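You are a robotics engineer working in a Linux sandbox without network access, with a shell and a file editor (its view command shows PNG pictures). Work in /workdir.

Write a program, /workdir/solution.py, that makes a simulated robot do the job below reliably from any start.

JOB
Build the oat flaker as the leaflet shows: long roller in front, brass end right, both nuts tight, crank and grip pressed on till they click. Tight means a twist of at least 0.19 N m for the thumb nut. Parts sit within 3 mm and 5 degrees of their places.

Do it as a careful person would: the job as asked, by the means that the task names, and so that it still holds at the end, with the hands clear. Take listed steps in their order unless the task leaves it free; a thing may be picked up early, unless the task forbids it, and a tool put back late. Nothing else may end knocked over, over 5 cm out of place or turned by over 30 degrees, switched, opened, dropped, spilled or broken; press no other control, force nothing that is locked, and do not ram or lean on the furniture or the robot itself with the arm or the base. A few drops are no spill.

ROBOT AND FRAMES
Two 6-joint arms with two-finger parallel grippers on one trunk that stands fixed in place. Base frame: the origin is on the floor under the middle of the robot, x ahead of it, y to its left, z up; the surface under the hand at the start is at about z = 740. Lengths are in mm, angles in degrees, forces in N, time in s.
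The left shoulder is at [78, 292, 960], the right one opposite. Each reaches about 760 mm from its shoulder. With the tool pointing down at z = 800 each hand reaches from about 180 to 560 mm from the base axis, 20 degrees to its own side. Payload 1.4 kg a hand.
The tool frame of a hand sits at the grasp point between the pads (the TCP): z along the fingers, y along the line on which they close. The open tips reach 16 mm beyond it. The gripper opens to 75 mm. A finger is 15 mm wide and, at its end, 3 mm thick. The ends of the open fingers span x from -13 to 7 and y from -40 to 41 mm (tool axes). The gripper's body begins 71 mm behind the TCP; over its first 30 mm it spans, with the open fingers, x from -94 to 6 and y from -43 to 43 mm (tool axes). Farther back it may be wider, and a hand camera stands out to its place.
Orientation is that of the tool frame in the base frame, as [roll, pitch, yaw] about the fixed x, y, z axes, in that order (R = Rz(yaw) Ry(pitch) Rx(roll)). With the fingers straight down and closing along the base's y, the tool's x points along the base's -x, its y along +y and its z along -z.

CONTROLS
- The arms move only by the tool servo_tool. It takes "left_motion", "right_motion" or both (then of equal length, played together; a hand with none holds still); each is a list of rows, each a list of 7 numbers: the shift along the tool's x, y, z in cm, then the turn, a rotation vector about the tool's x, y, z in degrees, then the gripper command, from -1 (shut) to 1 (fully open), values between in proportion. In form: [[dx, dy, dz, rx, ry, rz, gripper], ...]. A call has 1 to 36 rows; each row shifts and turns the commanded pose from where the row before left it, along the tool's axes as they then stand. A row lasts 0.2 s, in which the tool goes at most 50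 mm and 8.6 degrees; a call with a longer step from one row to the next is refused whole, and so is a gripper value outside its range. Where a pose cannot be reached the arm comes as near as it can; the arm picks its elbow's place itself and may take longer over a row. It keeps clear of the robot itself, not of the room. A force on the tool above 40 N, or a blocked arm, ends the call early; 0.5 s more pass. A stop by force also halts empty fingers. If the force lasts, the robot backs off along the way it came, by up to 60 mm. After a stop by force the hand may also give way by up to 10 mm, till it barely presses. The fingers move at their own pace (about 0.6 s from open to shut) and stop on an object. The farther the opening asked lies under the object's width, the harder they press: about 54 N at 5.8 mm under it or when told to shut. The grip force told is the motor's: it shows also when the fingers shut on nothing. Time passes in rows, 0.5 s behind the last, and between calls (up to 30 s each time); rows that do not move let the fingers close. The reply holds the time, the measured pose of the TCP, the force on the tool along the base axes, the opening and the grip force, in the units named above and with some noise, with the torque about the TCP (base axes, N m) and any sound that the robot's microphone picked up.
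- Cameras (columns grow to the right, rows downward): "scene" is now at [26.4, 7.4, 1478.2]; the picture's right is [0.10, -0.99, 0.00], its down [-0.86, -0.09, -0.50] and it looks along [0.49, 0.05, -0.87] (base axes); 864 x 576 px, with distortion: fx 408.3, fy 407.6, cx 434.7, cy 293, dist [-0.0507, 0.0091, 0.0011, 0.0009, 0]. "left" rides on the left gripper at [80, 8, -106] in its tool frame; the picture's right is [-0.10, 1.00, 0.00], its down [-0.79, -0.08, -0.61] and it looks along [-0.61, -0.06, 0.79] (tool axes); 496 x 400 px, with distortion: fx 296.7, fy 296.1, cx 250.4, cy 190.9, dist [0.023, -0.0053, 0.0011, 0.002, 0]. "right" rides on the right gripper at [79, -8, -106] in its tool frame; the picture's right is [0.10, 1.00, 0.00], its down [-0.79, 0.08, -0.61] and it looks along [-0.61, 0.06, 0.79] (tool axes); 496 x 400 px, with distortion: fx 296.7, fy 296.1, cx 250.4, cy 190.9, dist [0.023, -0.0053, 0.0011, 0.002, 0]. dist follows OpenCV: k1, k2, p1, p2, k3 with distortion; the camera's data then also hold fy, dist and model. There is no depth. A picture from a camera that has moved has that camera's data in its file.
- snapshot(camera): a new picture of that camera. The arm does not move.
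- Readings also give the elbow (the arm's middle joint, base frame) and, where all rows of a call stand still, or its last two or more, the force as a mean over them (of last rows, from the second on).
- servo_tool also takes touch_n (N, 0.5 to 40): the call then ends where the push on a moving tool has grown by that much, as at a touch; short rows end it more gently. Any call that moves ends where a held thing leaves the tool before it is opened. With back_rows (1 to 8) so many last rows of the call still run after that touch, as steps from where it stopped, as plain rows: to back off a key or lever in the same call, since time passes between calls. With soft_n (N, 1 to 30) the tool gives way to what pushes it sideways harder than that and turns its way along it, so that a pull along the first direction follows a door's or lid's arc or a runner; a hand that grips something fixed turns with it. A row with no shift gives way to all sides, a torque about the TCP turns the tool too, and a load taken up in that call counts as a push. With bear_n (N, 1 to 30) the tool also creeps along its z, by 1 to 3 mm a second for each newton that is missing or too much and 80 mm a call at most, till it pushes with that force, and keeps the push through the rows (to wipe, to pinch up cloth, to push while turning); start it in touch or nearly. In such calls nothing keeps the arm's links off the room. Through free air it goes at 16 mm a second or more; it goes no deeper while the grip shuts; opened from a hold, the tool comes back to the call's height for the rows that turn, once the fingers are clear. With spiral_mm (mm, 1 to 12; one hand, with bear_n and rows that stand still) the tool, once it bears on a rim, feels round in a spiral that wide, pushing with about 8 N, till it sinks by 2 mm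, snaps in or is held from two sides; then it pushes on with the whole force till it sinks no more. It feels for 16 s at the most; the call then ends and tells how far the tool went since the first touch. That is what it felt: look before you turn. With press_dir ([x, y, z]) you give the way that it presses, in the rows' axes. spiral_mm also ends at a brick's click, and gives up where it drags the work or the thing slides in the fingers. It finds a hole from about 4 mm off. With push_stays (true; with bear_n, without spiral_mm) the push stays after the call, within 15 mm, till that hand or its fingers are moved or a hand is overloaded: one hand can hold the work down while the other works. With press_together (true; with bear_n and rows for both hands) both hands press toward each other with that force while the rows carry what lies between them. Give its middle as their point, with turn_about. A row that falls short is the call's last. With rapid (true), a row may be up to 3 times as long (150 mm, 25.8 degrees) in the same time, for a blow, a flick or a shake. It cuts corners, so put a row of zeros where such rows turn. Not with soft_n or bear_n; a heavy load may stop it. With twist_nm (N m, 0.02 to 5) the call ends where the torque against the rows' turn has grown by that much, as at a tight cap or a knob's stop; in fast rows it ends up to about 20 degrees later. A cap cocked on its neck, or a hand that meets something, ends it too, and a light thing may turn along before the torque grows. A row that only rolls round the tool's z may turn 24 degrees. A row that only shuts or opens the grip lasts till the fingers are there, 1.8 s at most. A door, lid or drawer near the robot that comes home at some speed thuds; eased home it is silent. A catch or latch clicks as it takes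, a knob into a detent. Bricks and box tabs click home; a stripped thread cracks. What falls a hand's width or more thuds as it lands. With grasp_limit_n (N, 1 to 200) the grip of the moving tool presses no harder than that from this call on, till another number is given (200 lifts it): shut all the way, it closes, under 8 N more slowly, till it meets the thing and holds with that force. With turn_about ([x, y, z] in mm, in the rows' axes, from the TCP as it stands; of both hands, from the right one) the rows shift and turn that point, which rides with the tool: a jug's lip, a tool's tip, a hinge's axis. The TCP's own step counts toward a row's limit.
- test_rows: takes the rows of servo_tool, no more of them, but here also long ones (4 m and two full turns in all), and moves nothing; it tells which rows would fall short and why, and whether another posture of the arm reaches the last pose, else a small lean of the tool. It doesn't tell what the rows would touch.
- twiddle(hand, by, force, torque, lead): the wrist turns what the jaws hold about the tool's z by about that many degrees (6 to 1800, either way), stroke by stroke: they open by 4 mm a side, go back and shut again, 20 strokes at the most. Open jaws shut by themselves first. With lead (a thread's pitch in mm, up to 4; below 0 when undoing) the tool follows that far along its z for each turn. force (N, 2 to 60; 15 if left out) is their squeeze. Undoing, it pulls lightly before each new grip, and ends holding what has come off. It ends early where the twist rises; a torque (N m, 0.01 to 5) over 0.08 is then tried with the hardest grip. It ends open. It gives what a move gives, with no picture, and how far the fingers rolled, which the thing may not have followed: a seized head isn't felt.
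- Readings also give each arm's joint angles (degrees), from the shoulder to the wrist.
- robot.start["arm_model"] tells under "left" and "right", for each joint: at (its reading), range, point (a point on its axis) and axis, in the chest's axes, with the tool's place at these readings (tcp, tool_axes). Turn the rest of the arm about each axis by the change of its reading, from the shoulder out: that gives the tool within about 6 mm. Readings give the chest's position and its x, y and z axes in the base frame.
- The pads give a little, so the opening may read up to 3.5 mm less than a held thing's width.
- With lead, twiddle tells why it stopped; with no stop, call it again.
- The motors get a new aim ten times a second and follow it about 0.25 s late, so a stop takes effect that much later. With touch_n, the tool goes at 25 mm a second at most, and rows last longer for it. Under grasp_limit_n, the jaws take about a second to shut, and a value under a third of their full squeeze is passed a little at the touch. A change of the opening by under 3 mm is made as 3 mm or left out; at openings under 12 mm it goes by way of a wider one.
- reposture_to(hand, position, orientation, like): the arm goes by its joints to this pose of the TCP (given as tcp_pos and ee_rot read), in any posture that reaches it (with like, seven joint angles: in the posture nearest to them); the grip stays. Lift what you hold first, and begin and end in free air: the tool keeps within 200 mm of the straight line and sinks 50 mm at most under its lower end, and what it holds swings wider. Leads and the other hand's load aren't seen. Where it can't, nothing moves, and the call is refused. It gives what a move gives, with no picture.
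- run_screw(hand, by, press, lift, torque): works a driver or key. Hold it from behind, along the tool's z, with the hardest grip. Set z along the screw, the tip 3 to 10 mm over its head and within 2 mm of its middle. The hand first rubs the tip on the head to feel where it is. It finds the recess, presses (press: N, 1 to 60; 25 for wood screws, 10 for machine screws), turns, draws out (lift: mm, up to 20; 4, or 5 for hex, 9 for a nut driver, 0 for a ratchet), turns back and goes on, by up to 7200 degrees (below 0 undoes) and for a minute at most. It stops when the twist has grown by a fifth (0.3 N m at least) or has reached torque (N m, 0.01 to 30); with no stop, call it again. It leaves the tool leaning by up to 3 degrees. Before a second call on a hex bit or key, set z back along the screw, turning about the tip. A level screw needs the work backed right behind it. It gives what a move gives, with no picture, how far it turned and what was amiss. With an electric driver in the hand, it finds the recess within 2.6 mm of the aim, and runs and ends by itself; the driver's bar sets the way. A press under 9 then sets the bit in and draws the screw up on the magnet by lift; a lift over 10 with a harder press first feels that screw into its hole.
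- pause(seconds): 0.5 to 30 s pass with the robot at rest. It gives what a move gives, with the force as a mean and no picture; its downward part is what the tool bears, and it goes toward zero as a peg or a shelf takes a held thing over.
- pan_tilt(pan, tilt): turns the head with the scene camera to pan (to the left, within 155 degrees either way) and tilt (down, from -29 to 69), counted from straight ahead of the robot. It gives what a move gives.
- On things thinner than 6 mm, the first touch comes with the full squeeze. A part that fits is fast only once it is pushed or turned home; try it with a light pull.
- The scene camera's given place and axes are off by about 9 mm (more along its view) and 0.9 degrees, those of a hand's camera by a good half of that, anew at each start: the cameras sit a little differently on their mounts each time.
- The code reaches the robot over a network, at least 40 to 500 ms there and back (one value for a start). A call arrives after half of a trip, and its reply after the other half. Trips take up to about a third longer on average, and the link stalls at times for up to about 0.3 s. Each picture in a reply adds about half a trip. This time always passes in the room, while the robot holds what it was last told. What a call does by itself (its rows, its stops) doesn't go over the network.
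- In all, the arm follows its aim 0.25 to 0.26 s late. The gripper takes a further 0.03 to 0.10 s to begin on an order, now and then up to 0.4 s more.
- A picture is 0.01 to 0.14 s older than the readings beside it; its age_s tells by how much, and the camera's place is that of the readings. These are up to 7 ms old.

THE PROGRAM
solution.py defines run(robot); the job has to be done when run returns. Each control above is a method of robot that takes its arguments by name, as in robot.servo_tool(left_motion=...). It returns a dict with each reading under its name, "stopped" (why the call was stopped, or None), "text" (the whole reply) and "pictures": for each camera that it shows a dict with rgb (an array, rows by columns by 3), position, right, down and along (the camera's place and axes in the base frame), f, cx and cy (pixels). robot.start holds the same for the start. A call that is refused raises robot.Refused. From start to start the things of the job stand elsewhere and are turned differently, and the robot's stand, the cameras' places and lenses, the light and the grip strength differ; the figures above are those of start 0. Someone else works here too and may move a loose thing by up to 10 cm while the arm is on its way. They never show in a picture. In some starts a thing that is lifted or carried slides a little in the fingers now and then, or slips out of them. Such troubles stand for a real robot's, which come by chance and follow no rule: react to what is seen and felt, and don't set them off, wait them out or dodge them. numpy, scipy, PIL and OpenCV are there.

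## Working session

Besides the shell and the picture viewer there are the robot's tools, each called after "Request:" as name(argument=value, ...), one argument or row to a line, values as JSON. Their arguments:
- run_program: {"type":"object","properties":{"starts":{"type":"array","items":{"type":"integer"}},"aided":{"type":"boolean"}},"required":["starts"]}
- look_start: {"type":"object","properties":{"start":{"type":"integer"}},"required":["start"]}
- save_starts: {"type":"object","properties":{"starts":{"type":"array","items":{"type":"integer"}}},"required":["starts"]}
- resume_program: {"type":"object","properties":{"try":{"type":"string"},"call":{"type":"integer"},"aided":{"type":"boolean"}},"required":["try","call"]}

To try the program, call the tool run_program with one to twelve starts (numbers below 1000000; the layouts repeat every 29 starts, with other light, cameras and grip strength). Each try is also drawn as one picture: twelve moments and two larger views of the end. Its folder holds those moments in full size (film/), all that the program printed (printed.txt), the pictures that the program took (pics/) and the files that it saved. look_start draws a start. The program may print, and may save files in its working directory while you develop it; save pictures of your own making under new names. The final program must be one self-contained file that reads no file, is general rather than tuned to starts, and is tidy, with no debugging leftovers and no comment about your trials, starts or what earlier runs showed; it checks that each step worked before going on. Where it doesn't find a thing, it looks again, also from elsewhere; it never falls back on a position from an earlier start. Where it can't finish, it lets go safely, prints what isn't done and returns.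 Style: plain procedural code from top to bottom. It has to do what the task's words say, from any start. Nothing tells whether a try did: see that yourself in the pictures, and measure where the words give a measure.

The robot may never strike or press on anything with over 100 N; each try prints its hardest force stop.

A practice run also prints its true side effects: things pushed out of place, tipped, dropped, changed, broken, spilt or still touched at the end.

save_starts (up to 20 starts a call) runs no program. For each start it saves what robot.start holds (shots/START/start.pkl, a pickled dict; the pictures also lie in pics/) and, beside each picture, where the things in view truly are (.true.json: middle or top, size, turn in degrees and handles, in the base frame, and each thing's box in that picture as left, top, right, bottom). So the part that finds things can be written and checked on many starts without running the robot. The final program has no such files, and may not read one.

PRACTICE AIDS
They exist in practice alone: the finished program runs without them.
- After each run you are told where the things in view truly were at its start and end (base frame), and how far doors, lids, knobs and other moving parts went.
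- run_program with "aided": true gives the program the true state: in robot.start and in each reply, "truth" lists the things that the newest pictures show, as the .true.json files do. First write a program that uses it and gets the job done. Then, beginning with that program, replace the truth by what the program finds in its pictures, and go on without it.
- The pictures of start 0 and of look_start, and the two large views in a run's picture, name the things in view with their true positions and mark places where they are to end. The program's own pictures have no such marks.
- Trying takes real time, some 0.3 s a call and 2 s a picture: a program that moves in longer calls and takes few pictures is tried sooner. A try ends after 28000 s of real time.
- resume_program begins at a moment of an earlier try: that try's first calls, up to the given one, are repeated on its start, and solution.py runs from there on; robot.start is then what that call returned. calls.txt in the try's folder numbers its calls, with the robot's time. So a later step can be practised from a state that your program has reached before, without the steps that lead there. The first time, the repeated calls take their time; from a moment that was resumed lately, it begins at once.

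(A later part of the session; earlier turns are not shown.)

```bash
cd /workdir && cat src/f_find.py src/d_belief.py
```

```text
# ------------------------------------------------------------------ finding things

def colour_table():
    """How well each quantised colour suits each material."""
    grid = np.stack(np.meshgrid(*[np.arange(64)] * 3, indexing="ij"), -1).reshape(-1, 3) * TONE_STEP + TONE_LOW
    grid, table = (grid * (1, 1, 0.25)).astype(np.float32), []
    for tolerance, *line in PALETTE.values():
        line, away = np.array(line, np.float32) * (1, 1, 0.25), np.inf
        for a, b in zip(line, line[1:]):
            share = np.clip((grid - a) @ (b - a) / ((b - a) @ (b - a)), 0, 1)
            away = np.minimum(away, np.linalg.norm(grid - a - share[:, None] * (b - a), axis=1))
        table.append(1 / (1 + (away / tolerance / 1.3) ** 6))
    return np.array(table, np.float32).reshape(-1, 64, 64, 64)


TONE_LOW, TONE_STEP = np.array([-0.6, -1.3, -3.0]), np.array([0.028, 0.027, 0.056])
SUITS = colour_table()
ON_TABLE = spread((0.5, 0.5, 0.05), (0.03, 0.03, 0.3))
TABLE_CELLS = np.array([(x, y, TABLE) for x in range(270, 680, 12) for y in range(-480, 600, 12)], float)


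def camera_of(view):
    return where(view["rides"]) @ view["mount"]


def known_shapes(skip):
    return [(PARTS[thing["kind"]], where(name)) for name, thing in things.items() if name != skip and thing["found"]]


def covers_for(view, skip=None):
    """All that may hide a thing in a picture, in the camera's frame."""
    back = inv(camera_of(view))
    known = [(shape, back @ T) for shape, T in known_shapes(skip)]
    return [(shape, T) for shape, T in view["shades"] + known if apply(T, shape["mid"])[2] > -shape["radius"]]


def covered(view, covers):
    """The mask of the pixels that show one of the covers, with the picture's border."""
    mask = np.ones(view["rgb"].shape[:2], np.uint8)
    mask[1:-1, 1:-1] = 0
    for shape, T in covers:
        for s in shape["solids"]:
            Q = apply(T, s["points"])
            if Q[:, 2].min() > 5:
                cv2.fillConvexPoly(mask, cv2.convexHull(np.round(pixels(view, Q)).astype(np.int32)), 1)
    return mask[None] > 0


def colour_maps(view):
    """How well each pixel suits each material, judged against the bare table."""
    if "colours" not in view:
        tone = np.log(cv2.GaussianBlur(view["rgb"].astype(np.float32), (0, 0), 0.6) + 10)
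        Q = apply(inv(camera_of(view)), TABLE_CELLS)
        uv = in_sight(view, Q, True, [])[1]
        uv = np.round(uv[~look_up(covered(view, covers_for(view)), 0, uv)]).astype(int)
        if len(uv) > 25 or view["rides"] not in belief["white"]:
            bare = tone[uv[:, 1], uv[:, 0]] if len(uv) else tone.reshape(-1, 3)
            belief["white"][view["rides"]] = np.median(bare[bare[:, 2] >= np.percentile(bare[:, 2], 30)], axis=0)
        tone -= belief["white"][view["rides"]]
        tone = np.stack([tone[..., 0] - tone[..., 1], tone[..., 2] - tone[..., 1], tone[..., 1]], -1)
        a, b, c = np.moveaxis(np.clip((tone - TONE_LOW) / TONE_STEP + 0.5, 0, 63).astype(int), -1, 0)
        view["colours"] = SUITS[:, a, b, c]
        ink = cv2.morphologyEx(view["tone"][..., 1], cv2.MORPH_BLACKHAT, np.ones((15, 15))) > 0.15
        view["colours"][list(PALETTE).index("paper")] *= np.minimum(8 * cv2.blur(ink * 1.0, (21, 21)), 1)
    return view["colours"]


def sight(shape, eye):
    """A few edge and face points of a shape that show from about this place."""
    eye = eye - shape["mid"]
    far = np.linalg.norm(eye)
    key = (*np.round(eye / far * 5), np.round(np.log2(far)))
    if key not in shape["sights"]:
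        T, edge = shift(*-eye - shape["mid"]), shape["edge"]
        Q = apply(T, edge[:, :3])
        shows = ((edge[:, 6:9] * Q).sum(1) * (edge[:, 9:12] * Q).sum(1) < 0) | (edge[:, 12] == 0)
        shows[shows] = ~hidden(shape, T, Q[shows])
        edges = thinned(shows * edge[:, 13] * np.linalg.norm(np.cross(edge[:, 3:6], Q), axis=1), 60)
        Q = apply(T, shape["skin"][::3])
        faces = 3 * thinned(np.maximum(-(shape["normals"][::3] * Q).sum(1), 0) * ~hidden(shape, T, Q), 24)
        shape["sights"][key] = edge[edges, :3], edge[edges, 3:6], shape["skin"][faces], shape["paint"][faces]
    return shape["sights"][key]


def sweep(view, shape, rest, middle, reach, mask):
    """Scores a shape lying in this way all over a part of the table. Returns the best poses with their scores."""
    back, eye = inv(camera_of(view)), camera_of(view)[:3, 3]
    far = max(np.linalg.norm(eye - middle), 150)
    pitch = max(min(shape["radius"] / 14, 9.0), 1.5 * far / view["f"])
    edges, colours = edge_map(view, int(np.clip(round(pitch * view["f"] / far / 2.2), 1, 5))), colour_maps(view)
    steps = np.arange(-reach, reach, pitch)
    cells = np.stack(np.meshgrid(steps + middle[0], steps + middle[1], [middle[2]]), -1).reshape(-1, 3)
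    cells = cells[(cells[:, 0] > 200) & (cells[:, 0] < 860) & (np.linalg.norm(cells - middle, axis=1) < reach)]
    Q = apply(back, cells + apply(rest, shape["centre"]))
    index, uv = in_sight(view, Q, True, [])
    size = int(0.7 * shape["radius"] * view["f"] / far) + 1
    paints, counts = np.unique(shape["paint"], return_counts=True)
    likely = cv2.blur(np.tensordot(counts / counts.sum(), colours[paints], 1) * ~mask[0], (size, size))
    busy = cv2.blur((edge_map(view, 1).max(0) > 0.4) * ~mask[0] * 1.0, (2 * size, 2 * size))
    cells = cells[index[(look_up(likely[None], 0, uv) > 0.12) & (look_up(busy[None], 0, uv) > min(0.12, 2.0 / size))]]
    upright_axis = [k for k in range(3) if abs(rest[2, k]) > 0.99]
    full = 1 if shape["spin"] in upright_axis else 180 if len(shape["twins"]) > 1 and 2 in upright_axis else 360
    yaws = np.arange(*shape.get("yaws", (0, full)), np.clip(np.degrees(1.3 * pitch / shape["radius"]), 3, 15))
    tiles, member = np.unique(np.round(cells / (far / 4)), axis=0, return_inverse=True)
    rows = []
    for tile in range(len(tiles)):
        spots = cells[member.ravel() == tile]
        centre, Q = spots.mean(0), apply(back, spots).astype(np.float32)[:, None]
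        for yaw in yaws:
            T = turn(2, yaw) @ rest
            P, along, skin, paint = sight(shape, apply(inv(T), eye - centre))
            uv = pixels(view, Q + (apply(T, skin) @ back[:3, :3].T).astype(np.float32))
            blind = look_up(mask, 0, uv)
            colour = np.where(blind, 0.4, look_up(colours, paint, uv)).mean(1)
            good = np.flatnonzero((colour > 0.45) & (blind.mean(1) < 0.75))
            if len(good):
                ends = pixels(view, apply(back @ shift(*centre) @ T, np.stack([P, P + along])))
                uv = pixels(view, Q[good] + (apply(T, P) @ back[:3, :3].T).astype(np.float32))
                edge = look_up(edges, direction((ends[1] - ends[0])[:, ::-1] * (-1, 1)), uv)
                score = np.where(look_up(mask, 0, uv), 0.15, edge).mean(1) * colour[good]
                rows += [(score[k], *spots[good[k]], yaw) for k in np.argsort(-score)[:6]]
    rows, best = np.array(rows).reshape(-1, 5), []
    while len(rows) and len(best) < 6:
        top = rows[rows[:, 0].argmax()]
        best.append((top[0], shift(*top[1:4]) @ turn(2, top[4]) @ rest))
        rows = rows[(np.linalg.norm(rows[:, 1:4] - top[1:4], axis=1) > 2.5 * pitch) | (np.abs(wrap(rows[:, 4] - top[4])) > 25)]
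    return best


def judged(view, name, covers, start=None):
    """Fits a thing near where it is believed to be, and rates the fit by edges and colours."""
    shape = PARTS[things[name]["kind"]]
    T, slope = relative(name, view["rides"])
    T, doubt = inv(view["mount"]) @ T, slope @ belief["cov"] @ slope.T
    if start is None:
        fit = match_shape(view, shape, T, doubt, covers)
    else:
        fit = fit_edges(view, shape, inv(camera_of(view)) @ start, T, doubt, covers, (4, 2.5, 1.5, 1))
    fit.update(slope=slope, merit=0.0, trust=0.0)
    if fit["quality"] > 0:
        fit["quality"] += shape["faint"] + things[name]["lenience"]
        index, uv, area = seen_skin(view, shape, fit["pose"], covers)
        suits = look_up(colour_maps(view), shape["paint"][index], uv)
        fit["colour"] = (suits @ area + 8) / (area.sum() + 10)
        fit["merit"] = fit["quality"] * min(1.0, 0.15 + fit["colour"] / 0.8) - 0.003 * fit["strain"]
        fit["trust"] = fit["quality"] * min(1.0, 0.6 + 0.6 * fit["colour"]) - 0.003 * fit["strain"]
    return fit


def nearest_alike(shape, T, to):
    """Of the poses in which a shape looks as at T, the nearest to another."""
    poses = T @ shape["alike"]
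    T = poses[np.einsum("nij,ij->n", poses[:, :3, :3], to[:3, :3]).argmax()]
    if shape["spin"] is None:
        return T
    return T @ turn(shape["spin"], np.degrees(untwist(inv(T) @ to)[3 + shape["spin"]]))


def lay(name, T, mm=4.0, degrees=6.0):
    """Believes a thing to lie on the table at about this pose."""
    put(name, None, T, spread((mm, mm, 0.3), (0.4, 0.4, degrees)), upright(T, PARTS[things[name]["kind"]]["centre"]))


def whole_length(view, shape, T):
    """How many pixels of edge a shape would show in a picture without bounds or covers."""
    boundless = dict(view, rgb=np.empty((3000, 3000, 0)), cx=1500, cy=1500)
    return seen_edges(boundless, shape, T, [])[3].sum() + 1e-9


def turn_about(view, name, margin):
    """Turns the belief about a loose part round if its mark shows better, by a margin, at the other end. Returns whether it did."""
    shape, scores = PARTS[things[name]["kind"]], []
    if not shape["mark"] or things[name]["parent"] or things[name]["placed"]:
        return False
    for T in inv(camera_of(view)) @ where(name) @ np.array([EYE, turn(2, 180)]):
        index, uv, normal, length = seen_edges(view, shape["mark"], T, covers_for(view, name) + [(shape, T)])
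        place, strength = edge_peaks(view, uv, normal, 3) if len(index) else np.zeros((2, 0, 1))
        scores.append(((strength * np.exp(-0.5 * (place / 1.2) ** 2)).max(1) @ length + 2) / (length.sum() + 5))
    log("MARK", name, "%.2f %.2f" % tuple(scores))
    if scores[1] > scores[0] + margin:
        regauge(name, where(name) @ turn(2, 180))
    return scores[1] > scores[0] + margin


def search(view, name, middle=(450, 50), reach=620, least=0.47, level=0.0):
    """Looks for a thing round a place, on the table or on a level of the work. Where it is not seen, the belief stays as it was."""
    thing, shape = things[name], PARTS[things[name]["kind"]]
    before, cov = dict(thing), belief["cov"].copy()
    covers = covers_for(view, name)
    mask = covered(view, view["shades"] if level else covers)
    rests = shape["rests"][:None if thing["fell"] else shape["usual"]]
    poses = [found for rest in rests for found in sweep(view, shape, rest, np.array([*middle[:2], TABLE + level]), reach, mask)]
    fits = []
    for _, T in sorted(poses, key=lambda found: -found[0])[:1 if name == "leaflet" else 10]:
        lay(name, T)
        fit = judged(view, name, covers, T)
        if fit["merit"] > 0:
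            pose = camera_of(view) @ fit["pose"]
            clash = (any(clearance(shape, pose, other, U, 0) < -5 for other, U in known_shapes(name))
                     or any(gap(pose, U)[0] < 12 for kind, U in belief["phantoms"] if kind == thing["kind"]))
            fit["rank"] = -1 if clash else fit["merit"] - 0.25 * max(0.9 - fit["length"] / whole_length(view, shape, fit["pose"]), 0)
            fits.append((fit, T))
    fit, T = max(fits, key=lambda pair: pair[0]["rank"], default=(dict(rank=-1), None))
    thing.update(before)
    belief["cov"] = cov
    if fit["rank"] < least:
        return None
    if thing["found"] and thing["parent"] is None:
        same = judged(view, name, covers, nearest_alike(shape, camera_of(view) @ fit["pose"], where(name)))
        if same["quality"] > fit["quality"] - 0.04 and same["strain"] < 22:
            take_fit(same, same["slope"])
            return fit
    lay(name, T)
    take_fit(fit, fit["slope"])
    thing.update(found=True, examined=False)
    turn_about(view, name, 0.0)
    return fit


def shown(view, name):
    """How many pixels of a thing's edges ought to show in a picture."""
    return seen_edges(view, PARTS[things[name]["kind"]], inv(camera_of(view)) @ where(name), covers_for(view, name))[3].sum()


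def track(view, name, mover, sd, axes, *wider):
    """Fits a thing after `mover`, which it is or rides on, may have shifted by about `sd` or, rarely, by much more."""
    cov, covers, fit, best = belief["cov"], covers_for(view, name), None, 0.0
    for doubt in (sd, 6 * sd, *wider):
        belief["cov"] = cov.copy()
        loosen(mover, doubt, axes)
        other = dict(judged(view, name, covers), cov=belief["cov"])
        if not fit or other["trust"] > max(best + 0.04 + 20 / (other["length"] + 1), 0.47):
            fit = other
        best = max(best, other["trust"])
    belief["cov"] = fit["cov"]
    if fit["trust"] > 0.42:
        take_fit(fit, fit["slope"])
    return fit["trust"] > 0.42


def members_of(root):
    return [name for name, thing in things.items() if thing["found"] and root_of(name) == root]


def track_loose(view, root, scale=1, but=None):
    """Fits a thing that stands on the table and may have been nudged, with all that is built on it."""
    members = [name for name in members_of(root) if name != but]
    plainest = max(members, key=lambda name: shown(view, name))
    seen = track(view, plainest, root, scale * ON_TABLE, upright(where(root), PARTS[things[root]["kind"]]["centre"]))
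    merits = confirm(view, set(members) - {plainest})
    return seen or max(merits.values(), default=0) > 0.5


def confirm(view, names, least=0.45):
    """Fits the named things that show well enough, the plainest first. Returns the merit of each."""
    sizes = {name: shown(view, name) for name in names if things[name]["found"]}
    merits = {}
    for name in sorted(sizes, key=sizes.get, reverse=True):
        if sizes[name] > 70:
            fit = judged(view, name, covers_for(view, name))
            merits[name] = fit["merit"]
            if fit["merit"] > least:
                take_fit(fit, fit["slope"])
    return merits


def tie_in(view):
    """Finds a camera's pose from all things in its picture at once, while that pose is still in much doubt."""
    back = inv(camera_of(view))
    sizes = {name: shown(view, name) for name, thing in things.items() if thing["found"] and name != "leaflet"}
    plainest = max(sizes, key=sizes.get)
    shape, rows = PARTS[things[plainest]["kind"]], []
    for name in sizes:
        own, T = PARTS[things[name]["kind"]], inv(where(plainest)) @ where(name)
        edge = own["edge"][seen_edges(view, own, back @ where(name), covers_for(view, name))[0]]
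        rows.append(np.c_[apply(T, edge[:, :3]), edge[:, 3:6] @ T[:3, :3].T, np.zeros((len(edge), 7)), edge[:, 13]])
    whole, T = dict(edge=np.vstack(rows), mid=np.zeros(3), radius=0), back @ where(plainest)
    slope = relative(plainest, view["rides"])[1]
    doubt = slope @ belief["cov"] @ slope.T
    starts = [T] + guesses(view, whole, T, doubt, view["shades"], 8) + guesses(view, shape, T, doubt, view["shades"], 8)
    fits = [fit_edges(view, whole, start, T, doubt, view["shades"], (8, 5, 3, 2)) for start in starts]
    best = max(fits, key=lambda fit: fit["quality"] - 0.002 * fit.get("strain", 0))
    if best["quality"] > 0.6:
        learn(slope, untwist(inv(T) @ best["pose"]), np.diag(spread(1.5, 0.5) ** 2))
        confirm(view, sizes, 0.52)
    return best["quality"] > 0.6


# ------------------------------------------------------------------ what is known, and how well
# One Kalman filter holds the errors of both arms, the place of the scene camera and the pose of every thing.
# An arm's errors: six joint offsets, the sag of three joints, twists at the tool and at the foot, and a
# twist that changes as the arm moves.

WANDER = spread(0.6, 0.15)
ARM_SPREAD = np.concatenate([np.radians([0.4, 0.4, 0.3, 1.9, 1.3, 1.9]), np.radians([0.4, 0.3, 0.4]), spread(1.0, 0.25),
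                             spread((7.5, 1.5, 1.2), (0.25, 0.4, 0.3)), WANDER])
ARM_USUAL = np.zeros(27)
ARM_USUAL[[1, 3, 17, 19]] = np.radians(0.9), np.radians(-0.5), 1.3, np.radians(-1.0)

arms = {}
things = {}
belief = dict(cov=np.zeros((0, 0)), white={}, phantoms=[])


def new_block(sd):
    n = len(belief["cov"])
    belief["cov"] = np.pad(belief["cov"], (0, len(sd)))
    belief["cov"][n:, n:] = np.diag(sd ** 2)
    return slice(n, n + len(sd))


def add_thing(name, kind):
    things[name] = dict(kind=kind, parent=None, local=EYE, found=False, placed=False, fell=False, vouched=False, examined=False,
                        missed=False, lenience=0.0, out=None, block=new_block(spread(1, 1)))


def true_pose(hand, reading):
    """Where the tool really is for a reading, and how that depends on the arm's errors."""
    error = arms[hand]["error"]
    q = joints_for(hand, reading)
    frames = chain(hand, q)
    out = np.array([np.cos(np.radians(q[0])), np.sin(np.radians(q[0])), 0]) / 1000
    weight = apply(reading, (-35, 0, -110))
    load = np.array([(weight - frames[j][:3, 3]) @ out for j in (1, 2, 3)]) * (1.6, 1.6, 1.0)
    load[0] += (frames[2][:3, 3] - frames[1][:3, 3]) @ out
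    bent = chain(hand, q + np.degrees(error[:6] + np.r_[0, error[6:9] * load, 0, 0]))
    foot = shoulder(hand)
    tool = bent[-1] @ inv(frames[-1]) @ reading @ twist(error[9:15] + error[21:])
    back = inv(tool)
    joints = np.array([adjoint(back @ F)[:, 3 + axis] for F, axis in zip(bent, JOINT_AXES)]).T
    slope = np.hstack([joints, joints[:, 1:4] * load, np.eye(6), adjoint(back @ foot), np.eye(6)])
    return foot @ twist(error[15:21]) @ inv(foot) @ tool, slope


def reading_for(hand, goal):
    reading = goal
    for _ in range(4):
        reading = reading @ inv(true_pose(hand, reading)[0]) @ goal
    return reading


def estimate(name):
    """The pose of a thing or a hand, and how it depends on all that is estimated."""
    slope = np.zeros((6, len(belief["cov"])))
    if name is None:
        return EYE, slope
    if name in HANDS:
        T, slope[:, arms[name]["block"]] = true_pose(name, arms[name]["reading"])
        return T, slope
    thing = things[name]
    T, slope = estimate(thing["parent"])
    slope = adjoint(inv(thing["local"])) @ slope
    slope[:, thing["block"]] += np.eye(6)
    return T @ thing["local"], slope


def where(name):
    if name is None:
        return EYE
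    if name in HANDS:
        return arms[name]["tool"]
    return where(things[name]["parent"]) @ things[name]["local"]


def relative(name, to):
    """The pose of one thing in another's frame, and its slope."""
    (A, slope_a), (B, slope_b) = estimate(to), estimate(name)
    T = inv(A) @ B
    return T, slope_b - adjoint(inv(T)) @ slope_a


def loosen(name, sd, axes=EYE):
    """Adds doubt to a thing's pose; `axes` is the frame of `sd` within the thing."""
    block = things[name]["block"]
    belief["cov"][block, block] += adjoint(axes) @ np.diag(sd ** 2) @ adjoint(axes).T


def put(name, parent, local, sd, axes=EYE):
    """Forgets where a thing was and sets it anew."""
    thing = things[name]
    thing.update(parent=parent, local=local)
    belief["cov"][thing["block"], :] = belief["cov"][:, thing["block"]] = 0
    loosen(name, sd, axes)


def upright(T, point):
    """The frame at a point within T that has the room's axes."""
    return inv(T) @ shift(*apply(T, point))


def attach(name, parent):
    """Lets a thing ride on another parent from now on."""
    local, slope = relative(name, parent)
    change = np.eye(len(belief["cov"]))
    change[things[name]["block"]] = slope
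    belief["cov"] = change @ belief["cov"] @ change.T
    things[name].update(parent=parent, local=local)


def regauge(name, T):
    """Takes T, in which a thing looks the same, for its pose."""
    thing, cov = things[name], belief["cov"]
    change = inv(where(name)) @ T
    cov[thing["block"], :] = adjoint(inv(change)) @ cov[thing["block"], :]
    cov[:, thing["block"]] = cov[:, thing["block"]] @ adjoint(inv(change)).T
    thing["local"] = thing["local"] @ change


def root_of(name):
    parent = things[name]["parent"]
    return root_of(parent) if parent in things else name


def learn(slope, miss, noise):
    """The filter's update for a measurement that misses what was expected by `miss`."""
    cov = belief["cov"]
    gain = np.linalg.solve(slope @ cov @ slope.T + noise, slope @ cov).T
    step = gain @ miss
    cov = cov - gain @ slope @ cov
    belief["cov"] = (cov + cov.T) / 2
    for hand, arm in arms.items():
        arm["error"] = arm["error"] + step[arm["block"]]
        arm["tool"] = true_pose(hand, arm["reading"])[0]
    for thing in things.values():
        thing["local"] = thing["local"] @ twist(step[thing["block"]])


def expect(name, local, sd, axes=EYE):
    """Learns that a thing has about this pose on its parent; `axes` is the frame of `sd` within the thing."""
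    T, slope = relative(name, things[name]["parent"])
    back = adjoint(inv(axes))
    learn(back @ slope, back @ untwist(inv(T) @ local), np.diag(sd ** 2))


def note_reading(hand, reading):
    arm = arms[hand]
    kept = np.exp(-np.abs(joints_for(hand, reading) - joints_for(hand, arm["reading"])).max() / 40)
    wander = slice(arm["block"].stop - 6, arm["block"].stop)
    arm["error"][-6:] *= kept
    belief["cov"][wander, :] *= kept
    belief["cov"][:, wander] *= kept
    belief["cov"][wander, wander] += (1 - kept ** 2) * np.diag(WANDER ** 2)
    arm["reading"] = reading
    arm["tool"] = true_pose(hand, reading)[0]
```

```bash
cd /workdir && cat src/l_job.py src/i_look.py
```

```text
# ------------------------------------------------------------------ the steps of the leaflet

NUT_OPENING = 36.0
NUT_TORQUE = 0.33
NUT_CLUTCH = 15.0
GRIP_SEAT = shift(10.2, 0, -62.7)
CRANK_ROOM = hull_of([box((88, 290), (-70, 35), (0, 60))], 8.0)
FINGERTIPS = np.array([(x, y, 16.0) for x in (-5, 6.3) for y in (-3, 3)])


def mount(robot, kind, host, seat, gates):
    """Fetches a part and sets it down into its seat on the host."""
    fit = fetch_for(robot, kind, host, seat, gates)
    insert(robot, fit)
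    let_go(robot, fit)
    check_seated(robot, fit["hand"], fit["name"], seat, Z)


def mount_bearing(robot, side, back):
    cheek = min((name for name in things if things[name]["kind"] == "cheek"), key=lambda name: -side * things[name]["local"][0, 3])
    mount(robot, "bearing", cheek, shift(0, 18.6 * back * np.sign(things[cheek]["local"][1, 1]), 75.4), [30])


def nut_stroke(name, seat):
    """The hand that can turn a nut farthest in one go, and the tool's poses on the base for that stroke."""
    strokes = []
    for hand, tilt in itertools.product(HANDS, (0, 8, 15)):
        world = surroundings(hand, (name,), PARKED[OTHER[hand]])
        grasps = sorted((seat @ shift(z=11) @ turn(2, angle) @ DOWN @ turn(1, -tilt) @ shift(0.5, 0, -11) for angle in range(0, 360, 6)),
                        key=lambda grasp: joints_for(hand, where("base") @ grasp)[5])

        def is_good(grasp):
            T = where("base") @ grasp
            return min(slack(hand, T), slack(hand, shift(z=22) @ T) + 2) > 4 and room(robot_shapes(hand, T, NUT_OPENING), world, 2) >= 2

        runs = [list(run) for good, run in itertools.groupby(grasps, is_good) if good]
        strokes += [(len(run) - tilt / 4, hand, run) for run in runs if len(run) > 4]
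    if not strokes:
        raise Mishap("there is no room to turn the %s" % name)
    return max(strokes, key=lambda stroke: stroke[0])[1:]


def twist_felt(hand):
    return arms[hand]["torque"] @ Z


def tighten(robot, hand, end):
    """Twists a firmly held nut ever harder, going no farther than the tool pose `end`. Returns whether it bore the twist that is wanted."""
    felt = []
    for torque in range(650, 1400, 60):
        T = where(hand)
        play_joints(robot, {hand: [bearing_on(hand, T, T[:3, 3], 0 * Z, -torque * Z)] * 5})
        felt = felt[-2:] + [twist_felt(hand)]
        log("TIGHTEN", torque, "%.2f" % twist_felt(hand), tw(inv(T) @ where(hand)), arms[hand]["force"], arms[hand]["width"])
        if len(felt) == 3 and not NUT_TORQUE / 2 < np.mean(felt) < NUT_TORQUE or gap(where(hand), end)[1] < 10:
            break
    relax(robot, hand)
    return sum(felt) / 3 >= NUT_TORQUE


def run_down(robot, name, seat):
    """Screws a nut down, stroke by stroke, in a light grip that slips when the nut is home, and then tightens it.
    Returns the hand."""
    hand, grasps = nut_stroke(name, seat)
    hold, home = dict(hand=hand, opening=NUT_OPENING, way=22 * Z), False
    log("STROKE", hand, len(grasps) * 6)
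    reach_for(robot, name, hold, inv(things[name]["local"]) @ grasps[0])
    for _ in range(10 + 900 // len(grasps)):
        poses = [where("base") @ grasp for grasp in grasps]
        set_opening(robot, hand, 0, 200 if home else NUT_CLUTCH)
        if not 20 < arms[hand]["width"] < 27:
            raise Mishap("the fingers missed the %s" % name)
        if not home:
            play_joints(robot, {hand: [bearing_on(hand, T, T[:3, 3], -1.5 * Z) for T in poses]})
        elif tighten(robot, hand, poses[-1]):
            draw_back(robot, hold)
            return hand
        felt = twist_felt(hand)
        log("TURNED", "%.2f" % felt, tw(inv(poses[-1]) @ where(hand)), arms[hand]["force"], arms[hand]["width"])
        set_opening(robot, hand, NUT_OPENING)
        reached = np.argmin([gap(T, where(hand))[1] for T in poses])
        play_joints(robot, {hand: [joint_aim(hand, T) for T in poses[reached::-1]]})
        view = look(robot, hand)
        track_loose(view, "base")
        track(view, name, name, spread((0.1, 0.1, 0.7), 0.1), EYE)
        home = not home and (felt > 0.15 or things[name]["local"][2, 3] < seat[2, 3] - 0.3)
        log("NUT", tw(inv(seat) @ things[name]["local"]))
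        settle(robot, hand, where("base") @ grasps[0], 1.5, 1.5)
    raise Mishap("the %s would not go tight" % name)


def screw_nut(robot, side):
    """Sets a nut on its rod and turns it down till it is tight."""
    seat = shift(45 * side, 0, 137.9)
    if not things[spare("nut")[0]]["parent"]:
        fit = fetch_for(robot, "nut", "base", seat, [10.1], home=6.5)
        insert(robot, fit)
        let_go(robot, fit)
    name = spare("nut")[0]
    spot_on(robot, nearest_hand(middle_of(name)), name, [shift(z=height) @ seat for height in (5, 2, 8)], spread((0.7, 0.7, 1.5), 1.5))
    check_seated(robot, run_down(robot, name, seat), name, seat, Z)


def find_swing(robot):
    """Looks how far the crank has swung about its shaft. Returns the picture."""
    hub = shift(*things["crank"]["local"][:3, 3] * X)
    for far, aside in ((240, 35), (280, 10), (240, 60)):
        view = look_at(robot, "right", apply(where("base"), (105, -5, 75)), far, aside)
        track_loose(view, "base")
        if find_among(view, "crank", "long", [hub @ turn(0, angle) for angle in (0, 15, 30, 45, 60, 75, 90, 105, -15, -30)],
                      spread((2, 0.4, 0.4), (6, 1.5, 1.5))):
            log("SWING", tw(inv(where("base")) @ where("crank")), "on long", tw(things["crank"]["local"]))
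            return view
    if not things["crank"]["placed"]:
        lose("crank")
    raise Mishap("the crank is not to be seen on its shaft")


def press_pose(hand, name, point, way):
    """The pose in which shut fingertips lie on a point of a part, to push it along a way with the least strain on the wrist."""
    poses = np.array([frame(point, np.cross(Y + Z, way), way) @ turn(1, dip) @ turn(0, swing) @ turn(2, roll)
                      for dip in range(-40, 41, 8) for swing in range(-40, 41, 8) for roll in range(0, 360, 20)])
    for T in poses:
        ahead = FINGERTIPS @ (way @ T[:3, :3])
        T[:3, 3] -= T[:3, :3] @ FINGERTIPS[ahead > ahead.max() - 0.5].mean(0)
    strain = [np.linalg.norm(lead_for(hand, T, point, way)[3:]) for T in poses]
    cost = pose_cost(hand, poses, 0, (-30 * way, 8 * way)) + 4 * np.array(strain) + 4 * (1 - poses[:, :3, 2] @ way)
    worlds = [surroundings(hand, skip, PARKED[OTHER[hand]]) for skip in ((), (name, things[name]["parent"]))]
    for k, in ranked(cost, 500):
        if all(room(robot_shapes(hand, shift(*way * ahead) @ poses[k], 0), worlds[int(ahead > 0)], 4) >= 4 for ahead in (-30, -12, 1)):
            return poses[k]
    raise Mishap("there is no room to press on the %s" % name)


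def touch(robot, hand, name, point, way):
    """Lays shut fingertips on a point of a part. Returns the tool's pose and that point, as they are then known."""
    grasp, point = inv(where(name)) @ press_pose(hand, name, point, way), apply(inv(where(name)), point)
    travel(robot, hand, shift(*-30 * way) @ where(name) @ grasp, 0)
    arms[hand]["hold"] = dict(opening=0)
    for before in (14, 7):
        track_loose(look(robot, hand), "base")
        settle(robot, hand, shift(*-before * way) @ where(name) @ grasp)
    glide(robot, hand, shift(*way) @ where(name) @ grasp, 2)
    return where(name) @ grasp, apply(where(name), point)


def press_home(robot, name, end):
    """Holds the work down with the left hand and presses on the end of a part with the right, ever harder, till it clicks."""
    down, along = where("base")[:3, :3] @ (0.34, 0, -0.94), -where("base")[:3, 0]
    rest, spot = touch(robot, "left", "deck", apply(where("base"), (-25, -38, 137.9)), down)
    T, point = touch(robot, "right", name, apply(where(name), end * X), along)
    play_joints(robot, {"left": [bearing_on("left", rest, spot, force * down) for force in range(3, 25, 3)]})
    log("BRACED", arms["left"]["force"], tw(inv(rest) @ where("left")), "tool", inv(where("base"))[:3, :3] @ T[:3, 2] * 10)
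    for force in range(4, 42, 3):
        if belief["clicked"] or -arms["right"]["force"] @ along > 34 or (where("right") - T)[:3, 3] @ along > 14:
            break
        play_joints(robot, {"right": [bearing_on("right", T, point, (force - less) * along) for less in (2, 1, 0, 0)]})
        log("PRESS", force, inv(where("base"))[:3, :3] @ (where("right") - T)[:3, 3], tw(inv(T) @ where("right"))[3:],
            inv(where("base"))[:3, :3] @ arms["right"]["force"], "left", arms["left"]["force"], belief["clicked"])
    for hand in HANDS[::-1]:
        relax(robot, hand)
        glide(robot, hand, arms[hand]["exit"], 6)
    loosen("long", spread((1, 0.1, 0.1), 0.1))
    track_loose(look(robot, "right"), "base", 2)
    park(robot, "left")


def click_on(robot, name, end):
    """Sees to it that a part that is on its pin has clicked home."""
    for _ in range(3):
        view = find_swing(robot)
        if name == "grip" and not find_among(view, name, "crank", [shift(out) @ GRIP_SEAT for out in (2, 0, 5, 10)], spread((2, 0.4, 0.4), 1.5)):
            lose(name)
            raise Mishap("the grip is not to be seen on its pin")
        if belief["clicked"]:
            return
        press_home(robot, name, end)
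    raise Mishap("the %s did not click" % name)


def slip_on(robot, name, host, seat, gate, **wishes):
    """Fetches a part and slips it onto its pin as far as it goes lightly."""
    fit = fetch_for(robot, name, host, seat, [gate], X, 3.0, **wishes)
    belief["clicked"] = False
    insert(robot, fit)
    let_go(robot, fit)


def mount_crank(robot):
    if not things["crank"]["parent"]:
        clear(robot, CRANK_ROOM, where("base"), "crank")
        regauge("long", nearest_alike(PARTS["long"], where("long"), where("base")))
        loosen("long", spread((1.2, 0.1, 0.1), 0.1))
        slip_on(robot, "crank", "long", shift(86), 12, likes=np.array([turn(0, angle) for angle in range(0, 91, 15)]))
    click_on(robot, "crank", 15.4)
    things["crank"]["placed"] = True


def hang_straight(robot):
    """Draws the grip under the shaft with a light pinch if the crank has come to rest askew."""
    for _ in range(3):
        swing = np.degrees(untwist(inv(where("base")) @ where("crank"))[3])
        goal = where("crank") @ turn(0, -np.clip(swing, -5, 5)) @ GRIP_SEAT
        holds = abs(swing) > 2.5 and varied_holds(stance("grip", goal, 0 * Z, likes=EYE[None]), 1)
        if not holds:
            return
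        reach_for(robot, "base", holds[0], inv(where("base")) @ goal @ grasps_of(PARTS["grip"])["pose"][holds[0]["g"]])
        set_opening(robot, holds[0]["hand"], 0, 8)
        draw_back(robot, holds[0])
        find_swing(robot)


def mount_grip(robot):
    if not things["grip"]["parent"]:
        slip_on(robot, "grip", "crank", GRIP_SEAT, 17.6)
    click_on(robot, "grip", 47)
    hang_straight(robot)
    check_seated(robot, "right", "grip", GRIP_SEAT, X)


def start_box(robot, seat, short):
    """Sets the box between the cheeks as far as a hand that holds its front wall can go under the deck.
    The hand's camera then looks past the work, so it is first turned toward it."""
    seat = shift(y=-short) @ seat
    fit = dict(fetch_for(robot, "box", "base", shift(z=6) @ seat, [106 - short, 7], -Y), leeway=14.0, push=2.0)
    hand = fit["hand"]
    T, world = tool_over(fit, 126 - short), surroundings(hand)
    turned = [T @ upright(T, 0 * Z) @ turn(2, angle) @ inv(upright(T, 0 * Z)) for angle in range(-30, 31, 6)]
    turned = [U for U in turned if slack(hand, U) > 1 and room(load_of(hand, U) + robot_shapes(hand, U, 4), world, 7) >= 7]
    travel(robot, hand, max(turned, key=lambda U: (U @ MOUNT[hand])[:3, 2] @ inward(fit), default=T))
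    for _ in range(2):
        inspect(robot, fit)
    insert(robot, fit)
    if arms[hand]["holds"]:
        inspect(robot, fit)
        fit["local"] = shift(y=1.0, z=-1) @ seat
        glide(robot, hand, tool_over(fit, 0), 1.5)
    let_go(robot, fit)
    spot_on(robot, hand, "box", [seat], spread((0.7, 4, 0.3), (0.3, 0.3, 1)))


def slide_box(robot):
    """Starts the box from the front and pushes it to the stop bar with a fingertip on its knob."""
    seat = shift(0, 0.9, 18.7)
    if not things["box"]["parent"]:
        start_box(robot, seat, 59.5)
    hand, way, short = nearest_hand(middle_of("base")), where("base")[:3, 1], seat[1, 3] - things["box"]["local"][1, 3]

    def tool(left):
        tip = frame(apply(where("base") @ seat, (0, -70.5 - left, 26)), np.cross(Z, way), way)
        return tip @ turn(1, 50 + 0.3 * left) @ turn(2, 90 * SIDE[hand]) @ shift(-0.6, 0, -16)

    park(robot, OTHER[hand])
    travel(robot, hand, tool(short + 18), 0)
    arms[hand]["hold"] = dict(opening=0)
    track_loose(look(robot, hand), "base")
    settle(robot, hand, tool(short + 8))
    rows = [joint_aim(hand, tool(left)) for left in np.arange(short + 5, -2, -3)]
    push = lead_for(hand, tool(0), tool(0)[:3, 3], 2.5 * way)
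    play_joints(robot, {hand: rows + [rows[-1] + share * push for share in (0.3, 0.6, 1, 1, 0.5, 0)]})
    put("box", "base", shift(y=min(0, (where(hand) - tool(0))[:3, 3] @ way)) @ seat, spread(1, 0.5))
    glide(robot, hand, tool(25), 6)
    glide(robot, hand, shift(z=50) @ tool(70), 12)
    arms[hand]["exit"] = None
    check_seated(robot, hand, "box", seat, -Y)


STEPS = ([("base", place_base)]
         + [("cheek", mount, "cheek", "base", shift(45 * side, 0, 13.2), [136, 5.5]) for side in BOTH]
         + [("bearing", mount_bearing, side, back) for back in (1, -1) for side in BOTH]
         + [("short roller", mount, "short", "base", shift(0, 18.6, 100.2), [36, 22]),
            ("long roller", mount, "long", "base", shift(0, -18.6, 100.2), [36, 22])]
         + [("keeper", mount, "keeper", "base", shift(45 * side, 0, 105.2), [31, 13.3]) for side in BOTH]
         + [("deck", mount, "deck", "base", shift(0, 0, 130.2), [20.6])]
         + [("nut", screw_nut, side) for side in BOTH]
         + [("crank", mount_crank), ("grip", mount_grip),
            ("hopper", mount, "hopper", "deck", shift(z=1.2), [6.5]),
            ("lid", mount, "lid", "hopper", shift(z=80.5), [7.5]), ("box", slide_box)])


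def attempt(robot, label, step, *details):
    """Does a step, starting it anew after a mishap. Returns whether it got done."""
    for _ in range(10):
        try:
            recover(robot)
            step(robot, *details)
            return True
        except (Mishap, robot.Refused) as trouble:
            print("%s: %s" % (label, trouble))
    return False


def withdraw(robot):
    for hand in HANDS:
        park(robot, hand, 75)


def do_step(robot, step, *details):
    refresh(robot)
    step(robot, *details)


def run(robot):
    begin(robot)
    left = list(STEPS)
    if attempt(robot, "finding the parts", survey):
        while left and attempt(robot, left[0][0], do_step, *left[0][1:]):
            left.pop(0)
    attempt(robot, "drawing back", withdraw)
    print("not done: " + ", ".join(step[0] for step in left) if left else "done")


# ------------------------------------------------------------------ looking

STOCK = dict(base=1, deck=1, box=1, lid=1, leaflet=1, hopper=1, long=1, short=1, rack=1, cheek=2, crank=1, keeper=2, grip=1, nut=2,
             bearing=4)
FIXTURES = ("leaflet", "rack")
LOOKOUTS = [(x, y, TABLE) for x in (330, 560) for y in (-380, -130, 120, 340, 540)]


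def begin(robot):
    arms.clear()
    things.clear()
    belief.update(cov=np.zeros((0, 0)), white={}, phantoms=[], reserved=[], clicked=False)
    for hand in HANDS:
        reading, picture = reading_in(robot.start, hand), robot.start["pictures"][hand]
        arms[hand] = dict(error=ARM_USUAL.copy(), block=new_block(ARM_SPREAD), reading=reading, aim=reading, opening=75.0, holds=None,
                          span=0.0, exit=None, trail=np.zeros(6), free=np.zeros(6), given=inv(reading) @ camera_place(picture),
                          mount=find_mount(new_view(picture), hand, robot.start[hand + "_grip_width"]))
    note_reply(robot.start)
    add_thing("scene", None)
    for kind, count in STOCK.items():
        for k in range(count):
            add_thing(kind if count == 1 else "%s %d" % (kind, k + 1), kind)


def look(robot, camera):
    reply = robot.snapshot(camera=camera)
    note_sound(reply)
    view = dict(new_view(reply["pictures"][camera]), rides=camera, mount=EYE, shades=[])
    if camera in HANDS:
        arm = arms[camera]
        note_reading(camera, camera_place(view) @ inv(arm["given"]))
        if arm["mount"] is None and arm["width"] > 70:
            arm["mount"] = find_mount(view, camera, arm["width"])
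        view["mount"] = MOUNT[camera] if arm["mount"] is None else arm["mount"]
        view["shades"] = [(shape, inv(view["mount"]) @ T) for shape, T in own_shades(camera, max(arm["width"], arm["span"]))]
    for hand in set(HANDS) - {camera}:
        T = where(hand)
        links = robot_shapes(hand, T, arms[hand]["width"]) + [(UPPER_LINK, chain(hand, joints_for(hand, T))[1], 0)]
        view["shades"] += [(shape, inv(camera_of(view)) @ U) for shape, U, _ in links]
    return view


def nearest_hand(point):
    return "left" if point[1] > 0 else "right"


def look_at(robot, hand, point, far, aside=0):
    """Takes a picture of a place with a hand's camera, from this far and, if it can, this much from the side."""
    world = surroundings(hand)
    for berth, more, swing, tilt in itertools.product((35, 20), (0, 50, 110, 180), (aside, aside / 2, 0, -25, 25), (0, 18, -15, 35, 50)):
        T = turn(2, heading(point - shoulder(hand)[:3, 3]) + swing) @ turn(1, -tilt) @ DOWN
        T[:3, 3] = point - apply(T @ MOUNT[hand], (0, 0, far + more))
        if slack(hand, T) > 4 and room(robot_shapes(hand, T, 75), world, berth) >= berth:
            travel(robot, hand, T, 75)
            return look(robot, hand)
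    raise Mishap("no place to look from")


def middle_of(name):
    return apply(where(name), PARTS[things[name]["kind"]]["mid"])


def loose_things():
    return [name for name, thing in things.items() if thing["found"] and thing["parent"] is None]


def near(point, reach):
    """The known things round a place that are not in a hand."""
    return [name for name, thing in things.items() if thing["found"] and thing["parent"] not in HANDS and name != "leaflet"
            and np.linalg.norm(middle_of(name) - point) < reach + PARTS[thing["kind"]]["radius"] / 2]


def missing():
    return [name for name, thing in things.items() if thing["kind"] and not thing["found"]]


def hunt(robot):
    """Looks from close by, all over the table and on top of the work, for the parts that the head camera does not show.
    If that is in vain, they are judged less strictly from then on."""
    for aside in (0, 40, -40):
        spots = [(*middle_of(name)[:2], TABLE) for name in missing() if things[name]["fell"]]
        for spot in np.array(spots + [(*middle_of("base")[:2], TABLE)] * bool(spots) + LOOKOUTS):
            if not set(missing()) - set(FIXTURES):
                return
            hand = nearest_hand(spot - (0, aside, 0))
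            park(robot, OTHER[hand])
            try:
                view = look_at(robot, hand, spot, 300, aside)
            except Mishap:
                continue
            confirm(view, near(spot, 160))
            for name in missing():
                if name != "leaflet" and not search(view, name, spot, 200, 0.52) and things[name]["fell"]:
                    search(view, name, middle_of("base"), 95, 0.55, 137.9 if things["deck"]["placed"] else 18.7)
    belief["phantoms"].clear()
    for name in missing():
        things[name]["lenience"] = min(things[name]["lenience"] + 0.04, 0.12)


def note_bench(view):
    """Notes the bounds within which there must be table, given that it is about square to the robot: as far as things lie on it
    and, at the sides, as far as the picture shows it unbroken."""
    feet = [P[:2] for shape, T in known_shapes(None) for P in apply(T, shape["points"]) if P[2] < TABLE + 15]
    for side in BOTH:
        ys = max(side * y for _, y in feet) + np.arange(0, 200, 4)
        lines = apply(inv(camera_of(view)), [[(x, side * y, TABLE) for y in ys] for x in range(380, 600, 10)])
        tone = look_up(cv2.blur(view["tone"], (3, 3))[None], 0, pixels(view, lines))
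        whole = np.cumprod(np.linalg.norm(tone[:, 3:] - tone[:, :-3], axis=2) < 0.07, axis=1).sum(1)
        feet.append((480, side * (ys[int(np.percentile(whole, 75))] - 40)))
    normals = np.array([turn(2, side + slant)[:2, 0] for side in range(0, 360, 90) for slant in (-6, 0, 6)])
    belief["bench"] = np.c_[normals, -(np.array(feet) @ normals.T).max(0)]


def survey(robot):
    """Finds all things with the head camera, and ties both hands' cameras to it by way of the base."""
    note_reply(robot.pan_tilt(pan=5, tilt=60))
    for hand in HANDS:
        park(robot, hand, 75)
    put("scene", None, camera_place(robot.snapshot(camera="scene")["pictures"]["scene"]), spread((9, 9, 12), 1.0))
    view = look(robot, "scene")
    for name in missing():
        search(view, name, least=dict(base=0.35, leaflet=0.2).get(name, 0.47))
    if not things["base"]["found"]:
        hunt(robot)
    for hand in HANDS:
        fits = 0
        for aside, far in ((0, 340), (30, 320), (-25, 380), (15, 420)):
            fits += fits < 2 and tie_in(look_at(robot, hand, apply(where("base"), (0, 0, 30)), far, aside * SIDE[hand]))
        park(robot, hand)
    hunt(robot)
    note_bench(view)


def refresh(robot):
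    """Checks with the head camera that the loose things are still where they were, and finds those that are not."""
    for hand in HANDS:
        park(robot, hand)
    view, gone = look(robot, "scene"), []
    for root in set(loose_things()) - set(FIXTURES):
        name = max(members_of(root), key=lambda name: shown(view, name))
        if shown(view, name) > 0.6 * whole_length(view, PARTS[things[name]["kind"]], inv(camera_of(view)) @ where(name)):
            if judged(view, name, covers_for(view, name))["merit"] < 0.4:
                gone.append(root)
    for root in sorted(gone):
        if len(members_of(root)) > 1:
            track_loose(view, root, 8)
        else:
            search(view, root, middle_of(root), 135)
    for name in missing():
        if name not in FIXTURES and not search(view, name, middle_of(name), 135):
            search(view, name)
    hunt(robot)
```

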